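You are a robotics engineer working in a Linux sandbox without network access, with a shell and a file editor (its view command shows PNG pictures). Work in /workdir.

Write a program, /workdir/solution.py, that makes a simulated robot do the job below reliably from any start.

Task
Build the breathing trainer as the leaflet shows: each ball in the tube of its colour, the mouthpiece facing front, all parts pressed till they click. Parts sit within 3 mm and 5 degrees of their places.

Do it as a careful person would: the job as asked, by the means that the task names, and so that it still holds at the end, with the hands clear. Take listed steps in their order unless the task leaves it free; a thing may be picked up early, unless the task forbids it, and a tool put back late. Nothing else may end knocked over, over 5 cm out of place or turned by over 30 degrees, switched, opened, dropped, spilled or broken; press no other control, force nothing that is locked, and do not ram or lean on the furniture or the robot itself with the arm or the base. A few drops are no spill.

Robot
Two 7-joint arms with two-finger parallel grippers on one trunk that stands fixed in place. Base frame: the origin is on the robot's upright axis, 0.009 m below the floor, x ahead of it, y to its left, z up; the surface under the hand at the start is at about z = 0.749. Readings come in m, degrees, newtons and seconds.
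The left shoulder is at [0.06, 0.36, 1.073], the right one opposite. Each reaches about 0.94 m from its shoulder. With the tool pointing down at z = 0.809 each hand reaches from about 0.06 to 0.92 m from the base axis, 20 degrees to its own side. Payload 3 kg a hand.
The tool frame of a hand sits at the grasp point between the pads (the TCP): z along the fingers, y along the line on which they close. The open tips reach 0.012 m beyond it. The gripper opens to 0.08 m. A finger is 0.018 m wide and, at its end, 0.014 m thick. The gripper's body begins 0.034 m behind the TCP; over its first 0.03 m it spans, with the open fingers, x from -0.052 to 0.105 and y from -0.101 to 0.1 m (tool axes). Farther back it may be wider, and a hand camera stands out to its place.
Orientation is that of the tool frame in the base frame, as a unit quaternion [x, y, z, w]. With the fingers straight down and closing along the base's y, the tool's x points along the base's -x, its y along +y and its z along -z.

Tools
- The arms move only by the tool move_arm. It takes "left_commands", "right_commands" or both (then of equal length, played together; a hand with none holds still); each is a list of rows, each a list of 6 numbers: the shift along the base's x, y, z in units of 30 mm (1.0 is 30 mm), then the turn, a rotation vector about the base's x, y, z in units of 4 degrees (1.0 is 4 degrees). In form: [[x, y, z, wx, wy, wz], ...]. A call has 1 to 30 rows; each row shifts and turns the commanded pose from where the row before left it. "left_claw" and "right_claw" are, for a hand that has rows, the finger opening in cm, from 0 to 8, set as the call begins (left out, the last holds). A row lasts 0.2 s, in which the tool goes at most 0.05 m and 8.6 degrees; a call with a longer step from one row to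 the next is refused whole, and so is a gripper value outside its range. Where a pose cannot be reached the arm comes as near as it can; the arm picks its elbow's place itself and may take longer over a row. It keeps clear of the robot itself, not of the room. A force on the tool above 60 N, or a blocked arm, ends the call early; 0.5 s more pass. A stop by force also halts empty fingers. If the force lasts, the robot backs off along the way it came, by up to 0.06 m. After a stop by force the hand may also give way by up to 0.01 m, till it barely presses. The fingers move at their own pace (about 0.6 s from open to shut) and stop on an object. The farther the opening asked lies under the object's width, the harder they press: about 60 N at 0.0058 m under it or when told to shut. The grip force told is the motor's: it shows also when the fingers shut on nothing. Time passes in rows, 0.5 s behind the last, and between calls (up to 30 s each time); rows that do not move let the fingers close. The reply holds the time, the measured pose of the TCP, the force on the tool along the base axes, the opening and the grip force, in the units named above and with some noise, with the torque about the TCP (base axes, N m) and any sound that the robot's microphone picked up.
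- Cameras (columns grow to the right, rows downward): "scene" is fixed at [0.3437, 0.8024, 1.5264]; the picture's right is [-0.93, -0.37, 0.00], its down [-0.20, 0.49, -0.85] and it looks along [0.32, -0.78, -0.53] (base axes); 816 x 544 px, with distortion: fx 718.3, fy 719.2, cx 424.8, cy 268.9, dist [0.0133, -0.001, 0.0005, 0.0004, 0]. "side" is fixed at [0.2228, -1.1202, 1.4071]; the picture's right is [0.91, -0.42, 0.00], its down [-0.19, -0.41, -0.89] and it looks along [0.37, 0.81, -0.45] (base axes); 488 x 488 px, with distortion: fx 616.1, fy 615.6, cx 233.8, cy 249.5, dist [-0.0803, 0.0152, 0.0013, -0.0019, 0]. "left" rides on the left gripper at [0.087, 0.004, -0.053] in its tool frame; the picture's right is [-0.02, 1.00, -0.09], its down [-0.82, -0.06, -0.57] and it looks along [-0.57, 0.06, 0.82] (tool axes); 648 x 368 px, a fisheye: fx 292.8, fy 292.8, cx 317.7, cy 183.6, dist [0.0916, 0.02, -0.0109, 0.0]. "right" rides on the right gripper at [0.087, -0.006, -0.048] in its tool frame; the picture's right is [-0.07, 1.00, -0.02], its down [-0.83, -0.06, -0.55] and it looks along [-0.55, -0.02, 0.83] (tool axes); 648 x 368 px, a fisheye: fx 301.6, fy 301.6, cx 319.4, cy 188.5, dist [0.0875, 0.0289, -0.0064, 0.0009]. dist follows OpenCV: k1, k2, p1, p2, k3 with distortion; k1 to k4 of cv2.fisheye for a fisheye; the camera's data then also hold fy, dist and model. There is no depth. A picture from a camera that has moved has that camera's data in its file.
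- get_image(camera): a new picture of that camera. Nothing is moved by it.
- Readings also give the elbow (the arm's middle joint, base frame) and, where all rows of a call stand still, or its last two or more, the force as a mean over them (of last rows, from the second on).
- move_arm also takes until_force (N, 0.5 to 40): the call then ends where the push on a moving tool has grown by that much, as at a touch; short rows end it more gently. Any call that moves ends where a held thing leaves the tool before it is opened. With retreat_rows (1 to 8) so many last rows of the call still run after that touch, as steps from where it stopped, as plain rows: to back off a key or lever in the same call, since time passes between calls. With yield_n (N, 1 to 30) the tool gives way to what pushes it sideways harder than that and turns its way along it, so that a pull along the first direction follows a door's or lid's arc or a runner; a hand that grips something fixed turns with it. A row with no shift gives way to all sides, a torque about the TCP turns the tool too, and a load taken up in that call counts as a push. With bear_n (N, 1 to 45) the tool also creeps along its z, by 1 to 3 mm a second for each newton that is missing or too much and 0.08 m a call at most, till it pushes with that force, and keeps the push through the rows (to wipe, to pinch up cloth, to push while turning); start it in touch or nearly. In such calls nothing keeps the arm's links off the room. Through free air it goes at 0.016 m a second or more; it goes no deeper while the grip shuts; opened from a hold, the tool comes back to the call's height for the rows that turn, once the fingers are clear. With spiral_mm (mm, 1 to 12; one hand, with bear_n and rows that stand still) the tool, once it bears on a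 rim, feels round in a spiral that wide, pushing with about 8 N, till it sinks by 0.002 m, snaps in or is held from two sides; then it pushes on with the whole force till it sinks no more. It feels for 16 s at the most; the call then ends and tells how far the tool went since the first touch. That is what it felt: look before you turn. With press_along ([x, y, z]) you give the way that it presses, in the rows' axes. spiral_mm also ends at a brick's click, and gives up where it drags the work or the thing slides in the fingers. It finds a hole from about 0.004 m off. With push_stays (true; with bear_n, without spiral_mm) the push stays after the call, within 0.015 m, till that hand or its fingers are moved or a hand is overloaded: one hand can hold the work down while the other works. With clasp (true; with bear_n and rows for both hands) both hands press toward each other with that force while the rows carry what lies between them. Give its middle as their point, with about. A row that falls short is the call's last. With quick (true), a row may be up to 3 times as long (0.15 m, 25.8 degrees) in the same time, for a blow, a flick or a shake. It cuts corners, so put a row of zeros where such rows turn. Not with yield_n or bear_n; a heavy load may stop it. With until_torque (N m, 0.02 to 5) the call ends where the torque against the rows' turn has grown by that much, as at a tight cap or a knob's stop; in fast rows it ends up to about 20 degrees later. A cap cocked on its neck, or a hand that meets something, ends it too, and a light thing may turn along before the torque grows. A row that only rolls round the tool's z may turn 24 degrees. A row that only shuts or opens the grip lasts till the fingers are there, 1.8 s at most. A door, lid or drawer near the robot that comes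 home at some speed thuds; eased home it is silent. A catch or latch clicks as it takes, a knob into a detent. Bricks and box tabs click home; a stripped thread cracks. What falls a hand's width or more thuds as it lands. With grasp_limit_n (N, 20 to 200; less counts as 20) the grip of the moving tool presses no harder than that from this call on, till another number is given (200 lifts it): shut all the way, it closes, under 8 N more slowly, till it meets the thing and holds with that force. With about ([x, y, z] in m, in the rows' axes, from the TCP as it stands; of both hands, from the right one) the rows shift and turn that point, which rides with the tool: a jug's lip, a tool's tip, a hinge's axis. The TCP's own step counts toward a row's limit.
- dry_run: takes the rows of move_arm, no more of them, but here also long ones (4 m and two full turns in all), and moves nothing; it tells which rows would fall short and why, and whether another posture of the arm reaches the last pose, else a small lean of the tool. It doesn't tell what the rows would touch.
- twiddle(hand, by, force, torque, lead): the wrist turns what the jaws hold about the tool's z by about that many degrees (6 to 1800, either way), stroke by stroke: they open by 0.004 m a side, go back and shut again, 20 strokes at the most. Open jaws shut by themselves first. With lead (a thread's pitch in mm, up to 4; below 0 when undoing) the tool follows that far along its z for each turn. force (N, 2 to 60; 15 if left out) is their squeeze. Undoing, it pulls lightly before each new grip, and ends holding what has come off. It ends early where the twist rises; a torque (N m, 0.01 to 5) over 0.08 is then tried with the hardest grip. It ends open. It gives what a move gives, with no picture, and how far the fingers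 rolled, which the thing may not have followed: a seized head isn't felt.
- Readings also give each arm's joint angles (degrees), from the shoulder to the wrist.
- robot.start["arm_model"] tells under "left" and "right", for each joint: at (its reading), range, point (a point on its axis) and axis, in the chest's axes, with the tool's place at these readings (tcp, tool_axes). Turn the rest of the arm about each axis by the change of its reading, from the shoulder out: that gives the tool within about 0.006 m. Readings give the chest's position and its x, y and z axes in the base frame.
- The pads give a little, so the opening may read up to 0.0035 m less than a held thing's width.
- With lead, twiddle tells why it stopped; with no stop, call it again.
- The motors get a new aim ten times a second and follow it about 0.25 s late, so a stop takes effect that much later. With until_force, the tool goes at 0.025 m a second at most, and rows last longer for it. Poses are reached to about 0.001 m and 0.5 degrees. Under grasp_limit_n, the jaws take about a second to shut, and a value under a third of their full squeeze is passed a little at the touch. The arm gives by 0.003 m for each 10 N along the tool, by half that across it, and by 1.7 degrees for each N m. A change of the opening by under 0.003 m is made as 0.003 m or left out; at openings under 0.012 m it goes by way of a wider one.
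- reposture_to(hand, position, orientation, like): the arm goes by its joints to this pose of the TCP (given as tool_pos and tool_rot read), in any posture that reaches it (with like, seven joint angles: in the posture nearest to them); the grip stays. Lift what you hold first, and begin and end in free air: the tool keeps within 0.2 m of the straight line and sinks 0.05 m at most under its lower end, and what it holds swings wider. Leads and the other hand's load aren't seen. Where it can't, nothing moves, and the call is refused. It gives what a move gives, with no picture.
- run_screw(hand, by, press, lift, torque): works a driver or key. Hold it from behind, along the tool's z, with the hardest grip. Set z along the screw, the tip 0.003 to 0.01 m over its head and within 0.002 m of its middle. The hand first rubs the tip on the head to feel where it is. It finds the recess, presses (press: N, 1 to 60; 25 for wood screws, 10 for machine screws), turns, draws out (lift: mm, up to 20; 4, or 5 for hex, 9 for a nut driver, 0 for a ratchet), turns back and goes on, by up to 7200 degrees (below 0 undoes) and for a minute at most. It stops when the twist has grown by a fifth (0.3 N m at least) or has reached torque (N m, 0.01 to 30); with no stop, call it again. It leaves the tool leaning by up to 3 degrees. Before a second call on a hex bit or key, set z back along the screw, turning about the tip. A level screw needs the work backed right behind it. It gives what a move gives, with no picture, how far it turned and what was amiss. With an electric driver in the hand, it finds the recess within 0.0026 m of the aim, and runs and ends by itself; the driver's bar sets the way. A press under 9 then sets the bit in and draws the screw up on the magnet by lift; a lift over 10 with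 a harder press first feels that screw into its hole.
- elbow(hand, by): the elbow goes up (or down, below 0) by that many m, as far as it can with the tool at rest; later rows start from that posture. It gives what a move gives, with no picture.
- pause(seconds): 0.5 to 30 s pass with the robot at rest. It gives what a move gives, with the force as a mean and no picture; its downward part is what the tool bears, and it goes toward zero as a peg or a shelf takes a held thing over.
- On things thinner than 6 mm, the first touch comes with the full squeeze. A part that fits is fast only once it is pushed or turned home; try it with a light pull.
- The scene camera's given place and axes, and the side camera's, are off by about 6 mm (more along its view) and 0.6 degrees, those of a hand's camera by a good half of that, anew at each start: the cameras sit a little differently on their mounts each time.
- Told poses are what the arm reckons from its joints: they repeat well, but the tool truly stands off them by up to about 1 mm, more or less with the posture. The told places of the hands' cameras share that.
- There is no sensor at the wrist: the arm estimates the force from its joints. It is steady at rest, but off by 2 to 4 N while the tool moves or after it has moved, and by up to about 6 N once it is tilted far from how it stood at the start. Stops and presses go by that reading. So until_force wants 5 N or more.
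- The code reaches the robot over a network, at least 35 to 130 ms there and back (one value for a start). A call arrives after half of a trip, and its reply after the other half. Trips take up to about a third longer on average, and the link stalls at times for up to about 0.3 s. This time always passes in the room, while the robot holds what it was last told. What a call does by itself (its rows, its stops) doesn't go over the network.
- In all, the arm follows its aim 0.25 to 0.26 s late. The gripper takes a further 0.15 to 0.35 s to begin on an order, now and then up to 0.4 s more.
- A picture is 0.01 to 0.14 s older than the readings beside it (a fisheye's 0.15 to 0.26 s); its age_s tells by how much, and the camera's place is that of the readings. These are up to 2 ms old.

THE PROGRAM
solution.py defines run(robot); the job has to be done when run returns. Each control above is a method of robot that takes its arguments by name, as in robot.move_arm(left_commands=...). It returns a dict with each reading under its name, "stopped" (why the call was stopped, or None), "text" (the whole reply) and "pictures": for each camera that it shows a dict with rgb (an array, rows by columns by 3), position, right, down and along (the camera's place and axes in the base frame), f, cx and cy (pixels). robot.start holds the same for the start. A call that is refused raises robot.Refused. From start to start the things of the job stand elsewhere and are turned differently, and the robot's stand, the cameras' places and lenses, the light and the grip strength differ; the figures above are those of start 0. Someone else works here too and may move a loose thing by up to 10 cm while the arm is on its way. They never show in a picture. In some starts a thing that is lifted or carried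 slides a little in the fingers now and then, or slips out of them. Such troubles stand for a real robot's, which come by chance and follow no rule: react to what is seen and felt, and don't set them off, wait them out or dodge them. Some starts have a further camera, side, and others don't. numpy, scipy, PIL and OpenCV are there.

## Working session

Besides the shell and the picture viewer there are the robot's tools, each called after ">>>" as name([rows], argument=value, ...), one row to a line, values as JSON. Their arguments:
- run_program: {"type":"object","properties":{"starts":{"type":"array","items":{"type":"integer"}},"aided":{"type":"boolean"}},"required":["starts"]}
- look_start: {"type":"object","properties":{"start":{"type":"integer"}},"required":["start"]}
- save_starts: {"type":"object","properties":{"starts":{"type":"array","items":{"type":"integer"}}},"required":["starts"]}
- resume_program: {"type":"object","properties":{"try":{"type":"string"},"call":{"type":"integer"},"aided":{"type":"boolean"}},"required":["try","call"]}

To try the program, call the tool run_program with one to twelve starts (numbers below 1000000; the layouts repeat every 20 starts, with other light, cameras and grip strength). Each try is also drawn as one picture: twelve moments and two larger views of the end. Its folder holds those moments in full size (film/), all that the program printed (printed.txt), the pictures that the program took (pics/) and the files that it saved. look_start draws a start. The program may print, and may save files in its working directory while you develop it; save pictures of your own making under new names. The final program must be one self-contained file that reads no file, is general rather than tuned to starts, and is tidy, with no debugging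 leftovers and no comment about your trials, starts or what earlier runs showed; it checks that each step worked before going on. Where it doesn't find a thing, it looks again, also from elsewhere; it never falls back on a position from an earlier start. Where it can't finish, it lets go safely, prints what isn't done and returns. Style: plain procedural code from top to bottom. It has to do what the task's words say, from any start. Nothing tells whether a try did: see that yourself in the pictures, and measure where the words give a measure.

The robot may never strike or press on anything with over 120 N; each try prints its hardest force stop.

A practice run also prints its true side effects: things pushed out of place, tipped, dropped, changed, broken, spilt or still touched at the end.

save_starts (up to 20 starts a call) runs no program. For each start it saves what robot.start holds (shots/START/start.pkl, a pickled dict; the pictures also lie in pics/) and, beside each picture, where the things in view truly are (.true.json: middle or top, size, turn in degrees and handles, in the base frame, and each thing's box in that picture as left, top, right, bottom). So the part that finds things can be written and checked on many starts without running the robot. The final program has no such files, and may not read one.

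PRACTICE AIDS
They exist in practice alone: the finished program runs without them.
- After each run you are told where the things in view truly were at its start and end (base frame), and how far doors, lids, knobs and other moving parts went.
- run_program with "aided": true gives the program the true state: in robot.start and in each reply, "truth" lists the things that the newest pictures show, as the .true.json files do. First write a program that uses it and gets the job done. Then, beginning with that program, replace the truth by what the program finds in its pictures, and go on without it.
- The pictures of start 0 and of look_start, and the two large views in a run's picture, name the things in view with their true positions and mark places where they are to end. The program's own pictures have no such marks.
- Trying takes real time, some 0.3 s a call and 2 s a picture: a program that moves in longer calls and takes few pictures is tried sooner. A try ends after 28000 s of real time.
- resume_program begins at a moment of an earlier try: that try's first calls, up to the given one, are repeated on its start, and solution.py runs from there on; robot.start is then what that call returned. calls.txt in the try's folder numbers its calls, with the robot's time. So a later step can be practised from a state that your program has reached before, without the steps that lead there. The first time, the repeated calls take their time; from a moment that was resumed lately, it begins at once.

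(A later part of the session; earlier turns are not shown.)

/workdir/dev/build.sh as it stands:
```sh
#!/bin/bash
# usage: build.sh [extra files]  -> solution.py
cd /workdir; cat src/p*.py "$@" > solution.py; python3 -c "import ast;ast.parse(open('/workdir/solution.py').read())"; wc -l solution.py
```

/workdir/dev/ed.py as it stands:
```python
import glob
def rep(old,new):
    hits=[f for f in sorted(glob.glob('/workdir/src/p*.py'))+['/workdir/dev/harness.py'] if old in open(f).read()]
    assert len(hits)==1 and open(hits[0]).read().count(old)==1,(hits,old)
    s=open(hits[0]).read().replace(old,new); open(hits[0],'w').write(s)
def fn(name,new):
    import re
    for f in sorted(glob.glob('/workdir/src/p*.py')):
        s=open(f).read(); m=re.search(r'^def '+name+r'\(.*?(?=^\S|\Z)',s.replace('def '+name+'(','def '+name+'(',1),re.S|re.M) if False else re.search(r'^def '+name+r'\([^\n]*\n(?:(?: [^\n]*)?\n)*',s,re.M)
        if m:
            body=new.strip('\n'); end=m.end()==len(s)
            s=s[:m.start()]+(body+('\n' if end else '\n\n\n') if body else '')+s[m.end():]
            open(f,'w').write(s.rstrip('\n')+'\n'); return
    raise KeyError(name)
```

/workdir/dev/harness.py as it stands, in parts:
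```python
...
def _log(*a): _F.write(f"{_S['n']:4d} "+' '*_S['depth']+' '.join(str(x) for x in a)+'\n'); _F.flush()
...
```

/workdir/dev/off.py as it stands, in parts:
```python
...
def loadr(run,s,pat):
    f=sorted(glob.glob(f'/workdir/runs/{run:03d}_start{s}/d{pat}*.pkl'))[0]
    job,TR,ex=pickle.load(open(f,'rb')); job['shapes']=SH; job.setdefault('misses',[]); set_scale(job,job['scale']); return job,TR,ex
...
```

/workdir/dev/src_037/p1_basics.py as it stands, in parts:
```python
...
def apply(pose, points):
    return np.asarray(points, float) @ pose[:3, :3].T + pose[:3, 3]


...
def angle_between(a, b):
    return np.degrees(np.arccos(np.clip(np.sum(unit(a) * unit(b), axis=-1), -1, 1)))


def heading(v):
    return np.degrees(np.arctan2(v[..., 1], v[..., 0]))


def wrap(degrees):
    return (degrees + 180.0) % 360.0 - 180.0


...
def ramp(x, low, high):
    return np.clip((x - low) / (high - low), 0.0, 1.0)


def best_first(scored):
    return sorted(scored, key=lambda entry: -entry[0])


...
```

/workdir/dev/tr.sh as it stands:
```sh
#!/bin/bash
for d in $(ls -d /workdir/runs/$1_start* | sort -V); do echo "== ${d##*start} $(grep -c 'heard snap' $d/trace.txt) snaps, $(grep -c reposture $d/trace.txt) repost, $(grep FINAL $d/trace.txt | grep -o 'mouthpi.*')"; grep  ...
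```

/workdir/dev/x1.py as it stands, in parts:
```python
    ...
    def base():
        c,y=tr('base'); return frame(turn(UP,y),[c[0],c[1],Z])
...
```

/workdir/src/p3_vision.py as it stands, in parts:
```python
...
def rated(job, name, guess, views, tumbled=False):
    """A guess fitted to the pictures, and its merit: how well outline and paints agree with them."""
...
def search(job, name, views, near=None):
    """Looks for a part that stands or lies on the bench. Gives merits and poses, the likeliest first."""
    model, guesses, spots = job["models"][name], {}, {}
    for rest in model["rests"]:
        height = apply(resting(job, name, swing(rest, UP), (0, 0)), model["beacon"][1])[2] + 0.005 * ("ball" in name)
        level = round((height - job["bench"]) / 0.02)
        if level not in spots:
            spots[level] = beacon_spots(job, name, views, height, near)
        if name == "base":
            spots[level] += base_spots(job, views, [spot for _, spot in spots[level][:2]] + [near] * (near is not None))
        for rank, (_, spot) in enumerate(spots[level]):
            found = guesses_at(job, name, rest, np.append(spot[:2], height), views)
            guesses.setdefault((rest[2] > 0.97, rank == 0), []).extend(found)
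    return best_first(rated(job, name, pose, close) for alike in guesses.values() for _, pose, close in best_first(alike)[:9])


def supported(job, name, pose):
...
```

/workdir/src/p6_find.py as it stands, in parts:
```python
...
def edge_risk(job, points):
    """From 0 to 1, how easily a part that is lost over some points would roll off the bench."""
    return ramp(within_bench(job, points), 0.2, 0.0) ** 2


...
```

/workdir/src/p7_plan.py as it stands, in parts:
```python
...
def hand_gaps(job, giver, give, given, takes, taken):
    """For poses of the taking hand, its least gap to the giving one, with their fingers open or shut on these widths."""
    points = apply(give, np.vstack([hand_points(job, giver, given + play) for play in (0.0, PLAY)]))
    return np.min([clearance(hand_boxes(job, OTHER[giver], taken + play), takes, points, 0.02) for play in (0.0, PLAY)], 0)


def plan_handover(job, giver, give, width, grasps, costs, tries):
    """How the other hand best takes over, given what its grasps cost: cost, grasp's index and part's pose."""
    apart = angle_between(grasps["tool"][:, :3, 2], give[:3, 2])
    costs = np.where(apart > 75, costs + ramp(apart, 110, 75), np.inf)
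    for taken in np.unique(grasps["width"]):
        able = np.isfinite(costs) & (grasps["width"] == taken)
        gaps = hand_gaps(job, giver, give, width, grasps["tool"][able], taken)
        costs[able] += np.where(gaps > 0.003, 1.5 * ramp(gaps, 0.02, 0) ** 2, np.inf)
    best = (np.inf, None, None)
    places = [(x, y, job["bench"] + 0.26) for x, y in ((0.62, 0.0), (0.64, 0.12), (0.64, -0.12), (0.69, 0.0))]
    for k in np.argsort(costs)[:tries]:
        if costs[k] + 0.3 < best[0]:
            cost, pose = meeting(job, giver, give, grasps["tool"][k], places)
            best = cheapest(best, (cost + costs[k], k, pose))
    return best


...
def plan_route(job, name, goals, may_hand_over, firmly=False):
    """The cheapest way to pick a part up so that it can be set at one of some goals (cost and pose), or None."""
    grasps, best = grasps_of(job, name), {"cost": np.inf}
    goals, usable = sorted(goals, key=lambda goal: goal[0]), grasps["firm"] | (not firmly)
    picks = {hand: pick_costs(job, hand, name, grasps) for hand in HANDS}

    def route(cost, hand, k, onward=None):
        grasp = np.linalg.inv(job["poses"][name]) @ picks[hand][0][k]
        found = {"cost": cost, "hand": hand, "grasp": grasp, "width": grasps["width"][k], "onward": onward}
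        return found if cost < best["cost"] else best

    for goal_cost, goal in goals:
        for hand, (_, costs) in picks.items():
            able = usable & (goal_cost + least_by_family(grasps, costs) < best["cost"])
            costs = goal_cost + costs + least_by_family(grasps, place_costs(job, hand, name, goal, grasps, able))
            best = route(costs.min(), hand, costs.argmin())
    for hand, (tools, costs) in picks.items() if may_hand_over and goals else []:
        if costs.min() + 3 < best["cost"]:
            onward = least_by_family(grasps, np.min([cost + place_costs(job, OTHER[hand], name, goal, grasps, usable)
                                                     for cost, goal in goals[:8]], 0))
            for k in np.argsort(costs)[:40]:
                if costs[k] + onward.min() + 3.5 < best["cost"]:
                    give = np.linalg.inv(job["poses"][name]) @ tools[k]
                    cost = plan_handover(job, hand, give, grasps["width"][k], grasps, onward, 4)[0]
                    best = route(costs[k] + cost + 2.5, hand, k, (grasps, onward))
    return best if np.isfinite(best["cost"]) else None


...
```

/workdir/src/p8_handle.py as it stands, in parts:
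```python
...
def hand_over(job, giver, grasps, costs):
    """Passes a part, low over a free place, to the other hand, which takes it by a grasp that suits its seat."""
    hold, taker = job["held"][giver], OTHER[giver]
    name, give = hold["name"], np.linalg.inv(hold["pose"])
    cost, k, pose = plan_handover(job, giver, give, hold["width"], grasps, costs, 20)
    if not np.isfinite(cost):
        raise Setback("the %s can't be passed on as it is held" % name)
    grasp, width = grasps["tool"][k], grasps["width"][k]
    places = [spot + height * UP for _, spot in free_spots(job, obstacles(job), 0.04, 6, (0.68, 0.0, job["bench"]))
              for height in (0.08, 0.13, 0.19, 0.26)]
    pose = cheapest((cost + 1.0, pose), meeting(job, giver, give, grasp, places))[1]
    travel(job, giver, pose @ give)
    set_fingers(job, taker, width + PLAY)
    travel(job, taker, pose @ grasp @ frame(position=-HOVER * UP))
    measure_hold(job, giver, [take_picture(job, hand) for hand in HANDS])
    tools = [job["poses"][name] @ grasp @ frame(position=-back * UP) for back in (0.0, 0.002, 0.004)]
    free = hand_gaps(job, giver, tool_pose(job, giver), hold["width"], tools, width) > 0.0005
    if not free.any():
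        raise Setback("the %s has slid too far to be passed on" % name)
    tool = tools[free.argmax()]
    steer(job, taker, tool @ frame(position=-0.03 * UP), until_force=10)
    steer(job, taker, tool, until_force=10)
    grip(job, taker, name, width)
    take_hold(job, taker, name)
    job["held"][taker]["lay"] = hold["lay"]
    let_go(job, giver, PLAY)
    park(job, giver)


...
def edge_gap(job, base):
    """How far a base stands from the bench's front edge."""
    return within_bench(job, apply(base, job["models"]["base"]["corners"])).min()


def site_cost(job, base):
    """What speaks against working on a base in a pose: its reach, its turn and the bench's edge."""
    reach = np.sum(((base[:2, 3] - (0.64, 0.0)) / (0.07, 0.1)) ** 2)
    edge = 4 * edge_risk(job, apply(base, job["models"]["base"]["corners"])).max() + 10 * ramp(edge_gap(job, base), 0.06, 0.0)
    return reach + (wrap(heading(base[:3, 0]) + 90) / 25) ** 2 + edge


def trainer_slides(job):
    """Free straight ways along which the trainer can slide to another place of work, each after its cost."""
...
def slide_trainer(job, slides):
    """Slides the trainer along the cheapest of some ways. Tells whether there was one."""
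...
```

>>> run_program(starts=[50,54,57,49,59,42,40,53], aided=true)

```text
start 50: the program ran to its end; ended at 1418 s after 930 calls; force stops 0; side effects: none; picture: runs/047_start50/film.png
truly, at the start (base frame, m): trainer base middle [0.775, -0.081, 0.797], turned 162.0 degrees; red ball middle [0.78, -0.304, 0.759], turned -60.0 degrees; yellow ball middle [0.771, -0.236, 0.762], turned 36.0 degrees; green ball middle [0.787, -0.351, 0.759], turned 175.0 degrees; red banded tube middle [0.679, 0.058, 0.792], turned -77.0 degrees; yellow banded tube middle [0.867, 0.09, 0.755], turned 35.0 degrees; green banded tube middle [0.771, 0.128, 0.792], turned -83.0 degrees; trainer top middle [0.639, -0.091, 0.749], turned -94.0 degrees; breath filter middle [0.598, -0.26, 0.764], turned 100.0 degrees; mouthpiece middle [0.661, -0.323, 0.753], turned -126.0 degrees; white dust cap middle [0.647, 0.259, 0.749], turned -112.0 degrees; blue eye cup middle [0.664, 0.346, 0.762], turned -72.0 degrees; blue dust cap middle [0.748, 0.252, 0.749], turned -77.0 degrees; grooved post middle [0.865, 0.323, 0.834], turned -102.0 degrees; ball holder middle [0.78, -0.304, 0.746], turned -82.0 degrees; white eye cup middle [0.784, 0.393, 0.762], turned -46.0 degrees
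truly, at the end (base frame, m): trainer base middle [0.7, -0.059, 0.797], turned -92.0 degrees; red ball middle [0.715, -0.018, 0.761], turned -79.0 degrees; yellow ball middle [0.713, -0.06, 0.761], turned -65.0 degrees; green ball middle [0.712, -0.102, 0.761], turned 118.0 degrees; red banded tube middle [0.715, -0.017, 0.802], turned 161.0 degrees; yellow banded tube middle [0.714, -0.06, 0.802], turned 156.0 degrees; green banded tube middle [0.712, -0.102, 0.802], turned -126.0 degrees; trainer top middle [0.723, -0.06, 0.856], turned -92.0 degrees; breath filter middle [0.664, -0.058, 0.788], turned 127.0 degrees; mouthpiece middle [0.656, -0.057, 0.824], turned -93.0 degrees; burn gel box middle [0.582, -0.579, 0.755], turned -137.0 degrees; cold pack box middle [0.696, -0.585, 0.76], turned -95.0 degrees; brown carton left bottom flap middle [0.608, -0.702, 0.749], turned to 0.0 degrees (shut 90.0, open 0.0); top sign middle [0.71, 0.53, 0.763], turned -57.0 degrees; brown carton front bottom flap middle [0.582, -0.726, 0.742], turned to 0.0 degrees (shut 90.0, open 0.0); brown carton left wall middle [0.672, -0.758, 0.749], turned to 2.0 degrees (shut 90.0, open 0.0)
truly, parts that move: brown carton left bottom flap turns from 90 (shut) to 0 (open) degrees: 0 at the start, 0 to 0 on the way, 0 at the end; brown carton front bottom flap turns from 90 (shut) to 0 (open) degrees: 0 at the start, 0 to 0 on the way, 0 at the end; brown carton left wall turns from 90 (shut) to 0 (open) degrees: 2 at the start, 2 to 2 on the way, 2 at the end
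The breathing trainer is built.

start 54: the program ran to its end; ended at 1855 s after 1098 calls; force stops 0; side effects: none; picture: runs/047_start54/film.png
truly, at the start (base frame, m): trainer base middle [0.773, -0.114, 0.796], turned 78.0 degrees; red ball middle [0.673, -0.499, 0.745], turned 111.0 degrees; yellow ball middle [0.771, -0.28, 0.754], turned 125.0 degrees; green ball middle [0.751, -0.322, 0.754], turned -133.0 degrees; red banded tube middle [0.826, 0.171, 0.791], turned -93.0 degrees; yellow banded tube middle [0.789, 0.042, 0.75], turned -145.0 degrees; green banded tube middle [0.765, 0.144, 0.791], turned -102.0 degrees; trainer top middle [0.62, 0.029, 0.744], turned 142.0 degrees; breath filter middle [0.623, -0.127, 0.76], turned -85.0 degrees; mouthpiece middle [0.591, -0.283, 0.748], turned 152.0 degrees; blue dust cap middle [0.695, 0.285, 0.742], turned -123.0 degrees; grooved post middle [0.836, 0.342, 0.826], turned -150.0 degrees; white dust cap middle [0.62, 0.352, 0.742], turned -85.0 degrees; small mirror middle [0.916, 0.278, 0.783], turned -150.0 degrees; picture plate middle [0.892, 0.319, 0.775], turned -150.0 degrees; white eye cup middle [0.738, 0.422, 0.754], turned -128.0 degrees
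truly, at the end (base frame, m): trainer base middle [0.704, 0.014, 0.796], turned -91.0 degrees; red ball middle [0.719, 0.06, 0.756], turned 114.0 degrees; yellow ball middle [0.719, 0.014, 0.756], turned 36.0 degrees; green ball middle [0.718, -0.032, 0.756], turned -53.0 degrees; red banded tube middle [0.72, 0.06, 0.801], turned -174.0 degrees; yellow banded tube middle [0.719, 0.014, 0.801], turned -16.0 degrees; green banded tube middle [0.719, -0.032, 0.801], turned -103.0 degrees; trainer top middle [0.73, 0.014, 0.859], turned -91.0 degrees; breath filter middle [0.666, 0.015, 0.786], turned -56.0 degrees; mouthpiece middle [0.656, 0.015, 0.824], turned -91.0 degrees; burn gel box middle [0.562, -0.532, 0.751], turned -101.0 degrees; cold pack box middle [0.703, -0.578, 0.76], turned -87.0 degrees; top sign middle [0.724, 0.551, 0.759], turned -68.0 degrees; brown carton left bottom flap middle [0.609, -0.762, 0.742], turned to 0.0 degrees (shut 90.0, open 0.0); blue eye cup middle [0.665, 0.438, 0.754], turned -56.0 degrees; eye pad box middle [0.72, 0.741, 0.767], turned -101.0 degrees
truly, parts that move: brown carton left bottom flap turns from 90 (shut) to 0 (open) degrees: 0 at the start, 0 to 0 on the way, 0 at the end; brown carton front bottom flap turns from 90 (shut) to 0 (open) degrees: 0 at the start, 0 to 0 on the way, 0 at the end; brown carton left wall turns from 90 (shut) to 0 (open) degrees: 2 at the start, 2 to 2 on the way, 2 at the end
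Setback: the mouthpiece can't be passed on as it is held.
Setback: the mouthpiece can't be passed on as it is held.
Setback: the mouthpiece can't be passed on as it is held.
The breathing trainer is built.

start 57: the program ran to its end; ended at 1800 s after 1146 calls; force stops 0; side effects: none; picture: runs/047_start57/film.png
truly, at the start (base frame, m): trainer base middle [0.713, -0.136, 0.792], turned -112.0 degrees; red ball middle [0.764, -0.377, 0.753], turned 13.0 degrees; yellow ball middle [0.694, -0.314, 0.753], turned -132.0 degrees; green ball middle [0.703, -0.339, 0.756], turned -9.0 degrees; red banded tube middle [0.805, 0.026, 0.787], turned -136.0 degrees; yellow banded tube middle [0.764, 0.1, 0.787], turned -108.0 degrees; green banded tube middle [0.709, 0.016, 0.748], turned -37.0 degrees; trainer top middle [0.509, -0.386, 0.742], turned -80.0 degrees; breath filter middle [0.617, -0.4, 0.758], turned -173.0 degrees; mouthpiece middle [0.57, 0.038, 0.759], turned -121.0 degrees; white dust cap middle [0.589, 0.261, 0.742], turned -64.0 degrees; burn gel box middle [0.534, -0.629, 0.748], turned -130.0 degrees; blue dust cap middle [0.663, 0.247, 0.742], turned -46.0 degrees; cold pack box middle [0.645, -0.615, 0.75], turned -100.0 degrees; ball holder middle [0.729, -0.346, 0.739], turned -42.0 degrees; grooved post middle [0.819, 0.23, 0.825], turned -63.0 degrees
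truly, at the end (base frame, m): trainer base middle [0.656, -0.101, 0.792], turned -89.0 degrees; red ball middle [0.669, -0.057, 0.754], turned 103.0 degrees; yellow ball middle [0.671, -0.101, 0.754], turned 81.0 degrees; green ball middle [0.671, -0.146, 0.754], turned 74.0 degrees; red banded tube middle [0.67, -0.056, 0.797], turned 156.0 degrees; yellow banded tube middle [0.671, -0.1, 0.797], turned 154.0 degrees; green banded tube middle [0.671, -0.145, 0.797], turned -79.0 degrees; trainer top middle [0.681, -0.1, 0.853], turned -90.0 degrees; breath filter middle [0.619, -0.101, 0.782], turned -103.0 degrees; mouthpiece middle [0.61, -0.101, 0.819], turned -90.0 degrees; top sign middle [0.631, 0.611, 0.756], turned -111.0 degrees; burn gel box middle [0.534, -0.629, 0.748], turned -130.0 degrees; cold pack box middle [0.645, -0.615, 0.75], turned -100.0 degrees; eye pad box middle [0.695, 0.697, 0.763], turned -102.0 degrees; white eye cup middle [0.658, 0.423, 0.755], turned -138.0 degrees; eye pad box middle [0.679, 0.779, 0.763], turned -86.0 degrees
truly, parts that move: brown carton left bottom flap turns from 90 (shut) to 0 (open) degrees: 0 at the start, 0 to 0 on the way, 0 at the end; brown carton left wall turns from 90 (shut) to 0 (open) degrees: 2 at the start, 2 to 2 on the way, 2 at the end
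Setback: the base is no longer where it was.
The breathing trainer is built.

start 49: the program ran to its end; ended at 1314 s after 812 calls; force stops 0; side effects: none; picture: runs/047_start49/film.png
truly, at the start (base frame, m): trainer base middle [0.748, -0.188, 0.802], turned -103.0 degrees; red ball middle [0.746, -0.434, 0.77], turned 10.0 degrees; yellow ball middle [0.778, -0.346, 0.767], turned 98.0 degrees; green ball middle [0.767, -0.388, 0.767], turned -105.0 degrees; red banded tube middle [0.616, -0.102, 0.761], turned 14.0 degrees; yellow banded tube middle [0.741, 0.125, 0.761], turned 32.0 degrees; green banded tube middle [0.726, -0.078, 0.797], turned -110.0 degrees; trainer top middle [0.829, -0.017, 0.756], turned -87.0 degrees; breath filter middle [0.642, -0.456, 0.77], turned -177.0 degrees; mouthpiece middle [0.547, -0.498, 0.772], turned 153.0 degrees; white dust cap middle [0.694, 0.187, 0.755], turned -143.0 degrees; blue dust cap middle [0.693, 0.274, 0.755], turned -117.0 degrees; grooved post middle [0.847, 0.285, 0.831], turned -142.0 degrees; blue eye cup middle [0.631, 0.311, 0.767], turned -149.0 degrees
truly, at the end (base frame, m): trainer base middle [0.701, -0.008, 0.802], turned -91.0 degrees; red ball middle [0.715, 0.032, 0.767], turned 89.0 degrees; yellow ball middle [0.715, -0.008, 0.767], turned 169.0 degrees; green ball middle [0.715, -0.049, 0.767], turned -24.0 degrees; red banded tube middle [0.715, 0.032, 0.807], turned 118.0 degrees; yellow banded tube middle [0.714, -0.008, 0.807], turned -21.0 degrees; green banded tube middle [0.714, -0.049, 0.807], turned -81.0 degrees; trainer top middle [0.724, -0.009, 0.857], turned -91.0 degrees; breath filter middle [0.667, -0.008, 0.793], turned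 -47.0 degrees; mouthpiece middle [0.659, -0.008, 0.827], turned -91.0 degrees; burn gel box middle [0.61, -0.676, 0.763], turned -44.0 degrees; cold pack box middle [0.708, -0.585, 0.767], turned -87.0 degrees; brown carton left bottom flap middle [0.572, -0.827, 0.756], turned to 0.0 degrees (shut 90.0, open 0.0); brown carton left wall middle [0.656, -0.835, 0.756], turned to 2.0 degrees (shut 90.0, open 0.0); foil blanket box middle [0.831, -0.61, 0.762], turned -58.0 degrees; brown carton front bottom flap middle [0.565, -0.862, 0.749], turned to 0.0 degrees (shut 90.0, open 0.0)
truly, parts that move: brown carton left bottom flap turns from 90 (shut) to 0 (open) degrees: 0 at the start, 0 to 0 on the way, 0 at the end; brown carton left wall turns from 90 (shut) to 0 (open) degrees: 2 at the start, 2 to 2 on the way, 2 at the end; brown carton front bottom flap turns from 90 (shut) to 0 (open) degrees: 0 at the start, 0 to 0 on the way, 0 at the end
The breathing trainer is built.

start 59: the program ran to its end; ended at 1427 s after 929 calls; force stops 0; side effects: none; picture: runs/047_start59/film.png
truly, at the start (base frame, m): trainer base middle [0.788, -0.05, 0.794], turned -39.0 degrees; red ball middle [0.752, -0.236, 0.756], turned -116.0 degrees; yellow ball middle [0.749, -0.278, 0.756], turned -148.0 degrees; green ball middle [0.755, -0.194, 0.756], turned -149.0 degrees; red banded tube middle [0.554, 0.108, 0.789], turned -75.0 degrees; yellow banded tube middle [0.793, 0.102, 0.789], turned -58.0 degrees; green banded tube middle [0.673, 0.112, 0.75], turned -40.0 degrees; trainer top middle [0.6, -0.099, 0.744], turned 176.0 degrees; breath filter middle [0.602, -0.018, 0.76], turned 179.0 degrees; mouthpiece middle [0.664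, -0.28, 0.748], turned -37.0 degrees; white dust cap middle [0.526, 0.301, 0.743], turned -131.0 degrees; blue dust cap middle [0.605, 0.293, 0.743], turned -54.0 degrees; grooved post middle [0.739, 0.413, 0.828], turned -135.0 degrees; blue eye cup middle [0.525, 0.462, 0.755], turned -116.0 degrees; ball holder middle [0.752, -0.236, 0.741], turned -94.0 degrees; white eye cup middle [0.633, 0.458, 0.755], turned -88.0 degrees
truly, at the end (base frame, m): trainer base middle [0.7, -0.044, 0.794], turned -91.0 degrees; red ball middle [0.714, 0.0, 0.756], turned -76.0 degrees; yellow ball middle [0.714, -0.044, 0.756], turned -89.0 degrees; green ball middle [0.714, -0.088, 0.756], turned -137.0 degrees; red banded tube middle [0.715, 0.0, 0.799], turned 25.0 degrees; yellow banded tube middle [0.714, -0.044, 0.799], turned -19.0 degrees; green banded tube middle [0.714, -0.088, 0.799], turned -89.0 degrees; trainer top middle [0.725, -0.044, 0.854], turned -91.0 degrees; breath filter middle [0.663, -0.043, 0.784], turned 178.0 degrees; mouthpiece middle [0.655, -0.043, 0.821], turned -90.0 degrees; top sign middle [0.53, 0.588, 0.757], turned -73.0 degrees; burn gel box middle [0.634, -0.522, 0.752], turned -103.0 degrees; eye pad box middle [0.536, 0.754, 0.765], turned -90.0 degrees; blue eye cup middle [0.525, 0.462, 0.755], turned -116.0 degrees; white eye cup middle [0.633, 0.458, 0.755], turned -88.0 degrees; grooved post middle [0.739, 0.413, 0.828], turned -135.0 degrees
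truly, parts that move: brown carton left bottom flap turns from 90 (shut) to 0 (open) degrees: 0 at the start, 0 to 0 on the way, 0 at the end; brown carton left wall turns from 90 (shut) to 0 (open) degrees: 2 at the start, 2 to 2 on the way, 2 at the end; brown carton front bottom flap turns from 90 (shut) to 0 (open) degrees: 0 at the start, 0 to 0 on the way, 0 at the end; brown carton left top flap turns from 90 (shut) to 0 (open) degrees: 0 at the start, 0 to 0 on the way, 0 at the end
Setback: the right hand was stopped on its way.
The breathing trainer is built.

start 42: the program ran to its end; ended at 1729 s after 1021 calls; force stops 0; side effects: none; picture: runs/047_start42/film.png
truly, at the start (base frame, m): 
truly, at the end (base frame, m): 
Setback: the red tube is no longer where it was.
The breathing trainer is built.

start 40: the program ran to its end; ended at 1643 s after 1045 calls; force stops 0; side effects: none; picture: runs/047_start40/film.png
truly, at the start (base frame, m): trainer base middle [0.822, -0.112, 0.81], turned -15.0 degrees; red ball middle [0.84, -0.305, 0.77], turned 162.0 degrees; yellow ball middle [0.859, -0.341, 0.77], turned 35.0 degrees; green ball middle [0.878, -0.376, 0.77], turned -7.0 degrees; red banded tube middle [0.649, -0.004, 0.804], turned -111.0 degrees; yellow banded tube middle [0.853, 0.072, 0.764], turned 91.0 degrees; green banded tube middle [0.684, 0.056, 0.764], turned -23.0 degrees; trainer top middle [0.613, -0.362, 0.759], turned -80.0 degrees; breath filter middle [0.637, -0.202, 0.774], turned 93.0 degrees; mouthpiece middle [0.743, -0.339, 0.763], turned -107.0 degrees; white dust cap middle [0.641, 0.257, 0.758], turned -70.0 degrees; blue dust cap middle [0.712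, 0.224, 0.758], turned -44.0 degrees; grooved post middle [0.793, 0.274, 0.833], turned -82.0 degrees; grooved post middle [0.784, 0.34, 0.833], turned -82.0 degrees; blue eye cup middle [0.681, 0.407, 0.771], turned -71.0 degrees; picture plate middle [0.832, 0.313, 0.787], turned -82.0 degrees
truly, at the end (base frame, m): trainer base middle [0.703, -0.09, 0.81], turned -89.0 degrees; red ball middle [0.717, -0.044, 0.771], turned 132.0 degrees; yellow ball middle [0.717, -0.09, 0.771], turned -84.0 degrees; green ball middle [0.718, -0.135, 0.771], turned 141.0 degrees; red banded tube middle [0.718, -0.045, 0.815], turned -161.0 degrees; yellow banded tube middle [0.718, -0.09, 0.815], turned -41.0 degrees; green banded tube middle [0.719, -0.135, 0.815], turned -79.0 degrees; trainer top middle [0.729, -0.09, 0.871], turned -89.0 degrees; breath filter middle [0.666, -0.09, 0.8], turned 13.0 degrees; mouthpiece middle [0.657, -0.09, 0.837], turned -90.0 degrees; burn gel box middle [0.614, -0.625, 0.764], turned -89.0 degrees; top sign middle [0.681, 0.572, 0.771], turned -88.0 degrees; eye pad box middle [0.696, 0.707, 0.778], turned -98.0 degrees; cold pack box middle [0.771, -0.614, 0.778], turned -40.0 degrees; eye pad box middle [0.674, 0.788, 0.778], turned -82.0 degrees; brown carton left bottom flap middle [0.701, -0.749, 0.757], turned to 0.0 degrees (shut 90.0, open 0.0)
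truly, parts that move: brown carton left bottom flap turns from 90 (shut) to 0 (open) degrees: 0 at the start, 0 to 0 on the way, 0 at the end; brown carton front bottom flap turns from 90 (shut) to 0 (open) degrees: 0 at the start, 0 to 0 on the way, 0 at the end
The breathing trainer is built.

start 53: the program ran to its end; ended at 1216 s after 807 calls; force stops 0; side effects: none; picture: runs/047_start53/film.png
truly, at the start (base frame, m): trainer base middle [0.726, 0.086, 0.801], turned -72.0 degrees; red ball middle [0.782, -0.09, 0.761], turned 19.0 degrees; yellow ball middle [0.81, -0.177, 0.761], turned -93.0 degrees; green ball middle [0.796, -0.134, 0.761], turned -44.0 degrees; red banded tube middle [0.812, 0.371, 0.757], turned 94.0 degrees; yellow banded tube middle [0.732, 0.326, 0.796], turned -66.0 degrees; green banded tube middle [0.833, 0.197, 0.757], turned 146.0 degrees; trainer top middle [0.639, -0.039, 0.751], turned 117.0 degrees; breath filter middle [0.712, -0.222, 0.766], turned -53.0 degrees; mouthpiece middle [0.883, -0.029, 0.768], turned -88.0 degrees; top sign middle [0.533, 0.761, 0.764], turned -77.0 degrees; burn gel box middle [0.727, -0.339, 0.758], turned -110.0 degrees; ball holder middle [0.796, -0.134, 0.748], turned -72.0 degrees; cold pack box middle [0.86, -0.33, 0.799], turned -10.0 degrees; white dust cap middle [0.532, 0.503, 0.749], turned -49.0 degrees; white eye cup middle [0.605, 0.665, 0.761], turned -115.0 degrees
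truly, at the end (base frame, m): trainer base middle [0.69, 0.149, 0.801], turned -73.0 degrees; red ball middle [0.691, 0.197, 0.763], turned -8.0 degrees; yellow ball middle [0.704, 0.154, 0.763], turned 5.0 degrees; green ball middle [0.717, 0.112, 0.763], turned -157.0 degrees; red banded tube middle [0.691, 0.196, 0.806], turned 87.0 degrees; yellow banded tube middle [0.704, 0.154, 0.806], turned -58.0 degrees; green banded tube middle [0.716, 0.111, 0.806], turned 56.0 degrees; trainer top middle [0.714, 0.156, 0.861], turned -73.0 degrees; breath filter middle [0.655, 0.139, 0.791], turned 174.0 degrees; mouthpiece middle [0.646, 0.136, 0.828], turned -73.0 degrees; grooved post middle [0.73, 0.574, 0.833], turned -137.0 degrees; blue eye cup middle [0.589, 0.564, 0.761], turned -33.0 degrees; white eye cup middle [0.605, 0.665, 0.761], turned -115.0 degrees; grooved post middle [0.784, 0.624, 0.833], turned -137.0 degrees; white dust cap middle [0.532, 0.503, 0.749], turned -49.0 degrees; top sign middle [0.533, 0.761, 0.764], turned -77.0 degrees
truly, parts that move: brown carton right bottom flap turns from 90 (shut) to 0 (open) degrees: -0 at the start, -0 to -0 on the way, -0 at the end; brown carton back bottom flap turns from 90 (shut) to 0 (open) degrees: 0 at the start, 0 to 0 on the way, 0 at the end; brown carton back wall turns from 90 (shut) to 0 (open) degrees: 178 at the start, 178 to 178 on the way, 178 at the end; brown carton front bottom flap turns from 90 (shut) to 0 (open) degrees: 0 at the start, 0 to 0 on the way, 0 at the end; brown carton left bottom flap turns from 90 (shut) to 0 (open) degrees: 0 at the start, 0 to 0 on the way, 0 at the end
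The breathing trainer is built.
```

```bash
cd /workdir && dev/tr.sh 047; grep -n -B14 -A6 "can't be passed" runs/047_start54/trace.txt | cut -c1-190 | head -90
```

```text
== 40 6 snaps, 2 repost, mouthpi(-0.7 -0.8 -0.1) tilt 0/0 yaw -89/-90
 747 plan_route -> mouthpiece NONE 
== 42 6 snaps, 5 repost, mouthpi(-0.1 -0.0 -0.3) tilt 0/0 yaw -90/-90 age9
 441 !! EXC in pick Setback('the red tube is no longer where it was') ['pick']
 911 plan_route -> mouthpiece NONE 
== 49 6 snaps, 0 repost, mouthpi(0.0 0.7 -0.1) tilt 0/0 yaw -91/-91
 616 plan_route -> top NONE 
 627 plan_route -> top NONE 
== 50 6 snaps, 0 repost, mouthpi(-0.2 -0.5 -0.9) tilt 0/0 yaw -92/-93
 283 plan_route -> yellow tube NONE 
 283 plan_route -> yellow tube NONE 
 293 plan_route -> yellow tube NONE 
 808 plan_route -> mouthpiece NONE 
== 53 6 snaps, 2 repost, mouthpi(0.2 -0.4 0.1) tilt 0/0 yaw -73/-73
 692 plan_route -> mouthpiece NONE 
 702 plan_route -> mouthpiece NONE 
 702 slide_trainer !! 11
== 54 6 snaps, 1 repost, mouthpi(0.3 -0.2 -0.3) tilt 0/0 yaw -91/-91
 825 plan_route -> mouthpiece NONE 
 839 !! EXC in hand_over Setback("the mouthpiece can't be passed on as it is held") ['hand_over']
 879 plan_route -> mouthpiece NONE 
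 892 !! EXC in hand_over Setback("the mouthpiece can't be passed on as it is held") ['hand_over']
 934 plan_route -> mouthpiece NONE 
 947 !! EXC in hand_over Setback("the mouthpiece can't be passed on as it is held") ['hand_over']
 988 plan_route -> mouthpiece NONE 
== 57 6 snaps, 1 repost, mouthpi(0.2 -0.8 0.1) tilt 0/0 yaw -89/-90
 828 !! EXC in check_base Setback('the base is no longer where it was') ['check_base']
== 59 6 snaps, 1 repost, mouthpi(-0.5 -0.2 -0.5) tilt 0/0 yaw -91/-90
 760 plan_route -> mouthpiece NONE 
 775 stopped row 30 (right hand): the held thing left the tool; (679.7 113.1 870.6)
 814 plan_route -> mouthpiece NONE [4s]
125- 780   stopped row 13 (left hand): the force on the tool changed by as much as was a (669.1 14.0 828.2)
126- 793    heard snap [40, -1]
127- 796   press -> limit 53 above lowest 11.1 f 1 
128- 798  press_home -> True 
129- 809  seen_in_seat -> filter 0.69 off(-0.1 0.1 -0.5) 0 askew 0.0 err(0.1 0.0 0.7) tilt 0/0 
130- 809 keep_off_edge -> 0.095 
131- 809 fit_part mouthpiece
132- 814   !! reposture_to 
133- 825  inspect -> mouthpiece 0.70 at (595.9 -257.0 760.9) tilt 130 err(0.3 0.1 0.3) tilt 130/130 yaw 151/152 
134- 825  plan_route -> mouthpiece NONE 
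135- 825  stand_up mouthpiece
136- 825   plan_route -> mouthpiece 5.9 right handover=True at(0.0 0.0 8.6) (596.5 -263.6 755.4) lean 10 yaw -86 [21s]
137- 839    measure_hold -> mouthpiece 0.77 w30.8 f30 err(-0.9 0.4 0.6) tilt 129/129 yaw 151/152 v1 slid 0.70  
138- 839   hand_over right
139: 839    !! EXC in hand_over Setback("the mouthpiece can't be passed on as it is held") ['hand_over']
140- 839 free_hands 
141- 841  put_down right
142- 846   measure_hold -> mouthpiece 0.76 w30.8 f30 err(-0.1 -0.6 0.3) tilt 130/130 yaw -150/-150 v1 slid 0.88  
143- 847   stopped row 18 (right hand): the force on the tool changed by as much as was  (670.8 -193.2 754.6)
144- 864 inspect -> base 0.60 at (704.4 14.7 735.0) tilt 0 err(0.5 -0.3 0.5) tilt 0/0 yaw -91/-91 [7s]
145- 864 fit_part mouthpiece
146- 879  inspect -> mouthpiece 0.70 at (667.8 -190.3 761.0) tilt 133 err(0.7 -0.1 -0.2) tilt 133/133 yaw -148/-148 
147- 879  plan_route -> mouthpiece NONE 
148- 879  stand_up mouthpiece
149- 879   plan_route -> mouthpiece 5.9 right handover=True at(0.0 -0.0 8.6) (673.2 -193.5 755.2) lean 15 yaw -35 [28s]
150- 892    measure_hold -> mouthpiece 0.63 w31.0 f30 err(0.8 -0.7 0.3) tilt 133/133 yaw -149/-148 v1 slid 0.61  
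151- 892   hand_over right
152: 892    !! EXC in hand_over Setback("the mouthpiece can't be passed on as it is held") ['hand_over']
153- 892 free_hands 
154- 894  put_down right
155- 900   measure_hold -> mouthpiece 0.62 w31.0 f30 err(-0.2 -0.3 -0.2) tilt 133/133 yaw 90/91 v1 slid 0.70  
156- 901   stopped row 18 (right hand): the force on the tool changed by as much as was  (703.3 -204.1 754.9)
157- 919 inspect -> base 0.65 at (704.4 14.7 735.1) tilt 0 err(0.6 -0.4 0.6) tilt 0/0 yaw -91/-91 [7s]
158- 919 fit_part mouthpiece
159- 934  inspect -> mouthpiece 0.69 at (708.8 -201.1 761.5) tilt 133 err(-1.0 -0.4 -0.0) tilt 133/133 yaw 91/91 
160- 934  plan_route -> mouthpiece NONE 
161- 934  stand_up mouthpiece
162- 934   plan_route -> mouthpiece 6.0 right handover=True at(0.0 -0.0 8.6) (703.4 -204.2 755.6) lean 15 yaw -156 [12s]
163- 947    measure_hold -> mouthpiece 0.63 w30.8 f30 err(-0.2 0.1 0.1) tilt 133/133 yaw 90/90 v1 slid 0.79  
164- 947   hand_over right
165: 947    !! EXC in hand_over Setback("the mouthpiece can't be passed on as it is held") ['hand_over']
166- 947 free_hands 
167- 949  put_down right
168- 954   measure_hold -> mouthpiece 0.71 w30.8 f30 err(0.1 0.7 0.3) tilt 133/133 yaw -0/0 v1 slid 0.85  
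169- 955   stopped row 18 (right hand): the force on the tool changed by as much as was  (687.0 -227.0 755.2)
170- 973 inspect -> base 0.64 at (704.2 14.5 735.3) tilt 0 err(0.2 -0.5 0.8) tilt 0/0 yaw -91/-91 [7s]
171- 973 fit_part mouthpiece
```

```bash
cd /workdir && grep -B8 -A10 "stopped on its way" runs/047_start59/trace.txt | cut -c1-200; echo; grep -B8 -A14 "no longer where" runs/047_start57/trace.txt | cut -c1-200; grep keep_off runs/047_*/trace.txt | awk '{print $1,$NF}' | sed 's/runs.047_//; s/.trace.txt:[0-9]*//' | sort -k2 -n | awk '!s[$1]++'; python3 dev/meas.py 047_start42
```

```text
 760  inspect -> mouthpiece 0.72 at (648.4 -296.1 763.2) tilt 142 err(0.2 0.7 0.1) tilt 142/142 yaw -36/-37 
 760  plan_route -> mouthpiece NONE 
 760  stand_up mouthpiece
 760   plan_route -> mouthpiece 5.0 right handover=True at(0.0 -0.0 8.1) (652.2 -292.9 756.8) lean 22 yaw 41 [29s]
 773    measure_hold -> mouthpiece 0.62 w29.3 f33 err(0.3 0.2 -0.5) tilt 142/142 yaw -37/-37 v1 slid 0.69  
 773   hand_over right
 775    heard thud [-2, -2]
 775    stopped row 30 (right hand): the held thing left the tool; the commanded pose (679.7 113.1 870.6)
 775    !! EXC in hand_over Setback('the right hand was stopped on its way') ['hand_over', 'travel', 'follow']
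 775 free_hands 
 794 inspect -> base 0.61 at (699.9 -43.4 735.8) tilt 0 err(-0.0 0.6 0.2) tilt 0/0 yaw -90/-90 [7s]
 794 fit_part mouthpiece
 814  inspect -> mouthpiece 0.70 at (659.3 70.9 763.6) tilt 142 err(-0.2 0.7 0.6) tilt 142/142 yaw -43/-43 
 814  plan_route -> mouthpiece NONE [4s]
 814  stand_up mouthpiece
 814   plan_route -> mouthpiece 5.7 left handover=True at(-0.0 0.0 8.1) (661.8 75.3 757.3) lean 33 yaw 69 [12s]
 831    measure_hold -> mouthpiece 0.56 w29.5 f33 err(-0.1 -0.5 0.1) tilt 142/142 yaw -43/-43 v1 slid 0.59  
 831   hand_over left
 844    measure_hold -> mouthpiece 0.68 w29.5 f33 err(0.5 1.9 0.4) tilt 56/60 yaw 171/169 v2 slid 0.65  

 782  seen_in_seat -> green ball 0.52 off(0.0 0.0 0.0) 0 askew 0.0 err(-1.2 1.0 0.4) 
 782 keep_off_edge -> 0.092 
 782 fit_part top
 794  inspect -> top 0.64 at (510.1 -387.6 732.1) tilt 0 err(1.1 -1.6 -0.7) tilt 0/0 yaw -80/-80 
 794  plan_route -> top 1.2 right handover=False at(-0.0 -0.0 16.3) (510.1 -387.6 748.4) lean 20 yaw 100 
 807   measure_hold -> top 0.47 w59.8 f64 err(0.9 -1.8 -1.4) tilt 0/0 yaw -81/-80 v1 slid 0.82  
 813    measure_hold -> top 0.58 w59.8 f64 err(0.5 -0.9 -0.4) tilt 0/1 yaw -89/-89 v1 slid 0.89  
 828     peek -> 2 
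 828     !! EXC in check_base Setback('the base is no longer where it was') ['check_base']
 828 free_hands 
 830  put_down right
 836   measure_hold -> top 0.64 w59.8 f64 err(-0.2 -1.8 -0.5) tilt 0/0 yaw -89/-89 v1 slid 0.84  
 837   stopped row 18 (right hand): the force on the tool changed by as much as was  (696.5 -471.9 748.5)
 844  !! reposture_to 
 866 inspect -> base 0.45 at (654.4 -99.9 733.7) tilt 0 err(-0.5 -0.7 0.7) tilt 0/0 yaw -89/-89 [14s]
 906 inspect -> base 0.46 at (654.4 -100.3 733.8) tilt 0 err(-0.6 -1.2 0.8) tilt 0/0 yaw -89/-89 [11s]
 960 inspect -> base 0.56 at (655.5 -100.2 732.3) tilt 0 err(0.6 -1.3 -0.8) tilt 0/0 yaw -89/-89 [5s]
 960 fit_part top
 971  inspect -> top 0.70 at (696.6 -471.6 731.6) tilt 0 err(0.6 -1.6 -1.2) tilt 0/0 yaw -89/-89 
 971  plan_route -> top 0.8 right handover=False at(-0.0 0.0 15.9) (696.6 -471.6 747.5) lean 10 yaw 91 
 984   measure_hold -> top 0.52 w59.8 f64 err(0.1 -0.7 -1.4) tilt 1/1 yaw -89/-89 v1 slid 0.55  
 990    measure_hold -> top 0.48 w59.8 f64 err(0.4 -1.0 -0.4) tilt 0/1 yaw -89/-89 v1 slid 0.69  
 990    check_base -> 0.68 n246 err(0.7 -2.1 -0.7) tilt 0/0 yaw -89/-89 
start42 0.061
start50 0.076
start40 0.083
start49 0.088
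start53 0.09
start57 0.091
start54 0.092
start59 0.126
calibration [0.67, 0.63, 0.75, 0.62, 0.57, 0.82, 0.84, 0.89, 0.87, 0.88] 1.035 0.7408 ('red', 'yellow', 'green')Traceback (most recent call last):
  File "/workdir/dev/meas.py", line 24, in <module>
    last=[load(f) for f in fs[-2:]]
          ~~~~^^^
  File "/workdir/dev/meas.py", line 13, in load
    v['hands']={c:(v['told']@np.linalg.inv(job['lenses'][c]),.08)}; v['n']=int(n); return v
                                           ~~~~~~~~~~~~~^^^
KeyError: 'scene'
```

```bash
cd /workdir && cat > dev/t16.py <<'EOF'
exec(open('/workdir/dev/off.py').read())
for a,b in (('0825_plan_mouthpiece','0839_exc'),('0879_plan_mouthpiece','0892_exc')):
    job,TR,(n,g,m)=loadr(47,54,a)
    r=plan_route(job,n,g,m); grasps,costs=r['onward']
    c,k,p=plan_handover(job,r['hand'],r['grasp'],r['width'],grasps,costs,20)
    print('plan',c,k,r['width'],hand_gaps(job,r['hand'],r['grasp'],r['width'],grasps['tool'][[k]],grasps['width'][k]),angle_between(grasps['tool'][k,:3,2],r['grasp'][:3,2]))
    job,TR,_=loadr(47,54,b); hold=job['held']['right']; give=np.linalg.inv(hold['pose'])
    print('exec',hold['width'],hand_gaps(job,'right',give,hold['width'],grasps['tool'][[k]],grasps['width'][k]),angle_between(grasps['tool'][k,:3,2],give[:3,2]),(give-r['grasp'])[:3,3]*1000)
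EOF
python3 dev/t16.py; grep -n -A14 "slide_trainer" runs/047_start53/trace.txt | cut -c1-170
```

```text
plan 3.050129125086544 23 0.03062029369579974 [0.003] 119.99999999993383
exec 0.0308 [0.002] 119.80767357668638 [0.265 0.279 0.45 ]
plan 2.8220330924452273 21 0.03062029369579974 [0.003] 111.2333843770169
exec 0.031 [0.003] 111.20474204404312 [ 0.044 -0.08   0.287]
119: 702   slide_trainer !! 11
120- 712    inspect -> base 0.63 at (729.2 83.7 742.5) tilt 0 err(-0.7 -0.2 0.3) tilt 0/0 yaw -73/-73 [9s]
121- 712    grip_in_place filter
122- 712     plan_route -> filter 2.0 right handover=False at(0.0 0.0 50.1) (694.5 73.3 817.1) lean 30 yaw -163 [9s]
123- 736    inspect -> base 0.68 at (690.8 148.8 742.4) tilt 0 err(-0.1 -0.2 0.1) tilt 0/0 yaw -73/-73 [9s]
124- 746  inspect -> mouthpiece 0.60 at (892.0 -29.0 742.3) tilt 0 err(-0.1 -0.3 0.5) tilt 0/0 yaw -88/-88 
125- 746  plan_route -> mouthpiece 10.7 right handover=False at(0.0 -3.1 26.6) (888.9 -29.1 768.9) lean 50 yaw -178 
126- 759   measure_hold -> mouthpiece 0.82 w28.8 f56 err(-0.0 -0.5 0.6) tilt 0/0 yaw -88/-88 v1 slid 0.74  
127- 765    measure_hold -> mouthpiece 0.84 w28.8 f56 err(-0.1 0.0 0.2) tilt 0/0 yaw -73/-73 v1 slid 0.74  
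128- 765    check_base -> 0.82 n1128 err(-0.1 0.2 0.2) tilt 0/0 yaw -73/-73 
129- 767   line_up -> right(652.4 137.3 827.8) lean 50 yaw -163 
130- 768   stopped row 8 (right hand): the force on the tool changed by as much as was a (652.4 137.8 838.7)
131- 773   press -> limit 20 above lowest -2.5 f 3 
132- 781    heard snap [3, 22]
133- 784   press -> limit 53 above lowest 3.3 f 3 
```

```bash
cd /workdir && cat > /tmp/e.py <<'EOF'
exec(open('/workdir/dev/ed.py').read())
rep('def plan_handover(job, giver, give, width, grasps, costs, tries):','def plan_handover(job, giver, give, width, grasps, costs, tries, least_gap):')
rep('np.where(gaps > 0.003, 1.5 * ramp(gaps, 0.02, 0) ** 2, np.inf)','np.where(gaps > least_gap, 1.5 * ramp(gaps, 0.02, 0) ** 2, np.inf)')
rep('grasps["width"][k], grasps, onward, 4)[0]','grasps["width"][k], grasps, onward, 4, 0.003)[0]')
rep('hold["width"], grasps, costs, 20)','hold["width"], grasps, costs, 20, 0.0015)')
rep('''    return best_first(rated(job, name, pose, close) for alike in guesses.values() for _, pose, close in best_first(alike)[:9])
''','''    return best_first(rated(job, name, pose, close)
                      for alike in guesses.values() for _, pose, close in best_first(alike)[:9])
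''')
rep('''    edge = 4 * edge_risk(job, apply(base, job["models"]["base"]["corners"])).max() + 10 * ramp(edge_gap(job, base), 0.06, 0.0)
''','''    corners = apply(base, job["models"]["base"]["corners"])
    edge = 4 * edge_risk(job, corners).max() + 10 * ramp(edge_gap(job, base), 0.06, 0.0)
''')
EOF
python3 /tmp/e.py; python3 dev/lint.py
cat > dev/x_edge.py <<'EOF'


_sc=site_cost
def site_cost(job,base):
    if job['fitted']: return _sc(job,base)
    return (base[1,3]/.1)**2+((edge_gap(job,base)-.025)/.01)**2+(wrap(heading(base[:3,0])+90)/25)**2
_koe=keep_off_edge
def keep_off_edge(job):
    global EDGE_GAP
    EDGE_GAP=0.04
    if len(job['fitted']) in (6,7,9):
        s=[(c,w) for c,w in trainer_slides(job) if np.linalg.norm(w)>.03]
        _log('!! forced',len(job['fitted']),slide_trainer(job,s))
    _koe(job)
EOF
dev/build.sh dev/harness.py dev/x_edge.py
```

```text
unused: []
long lines []
2395 solution.py
```

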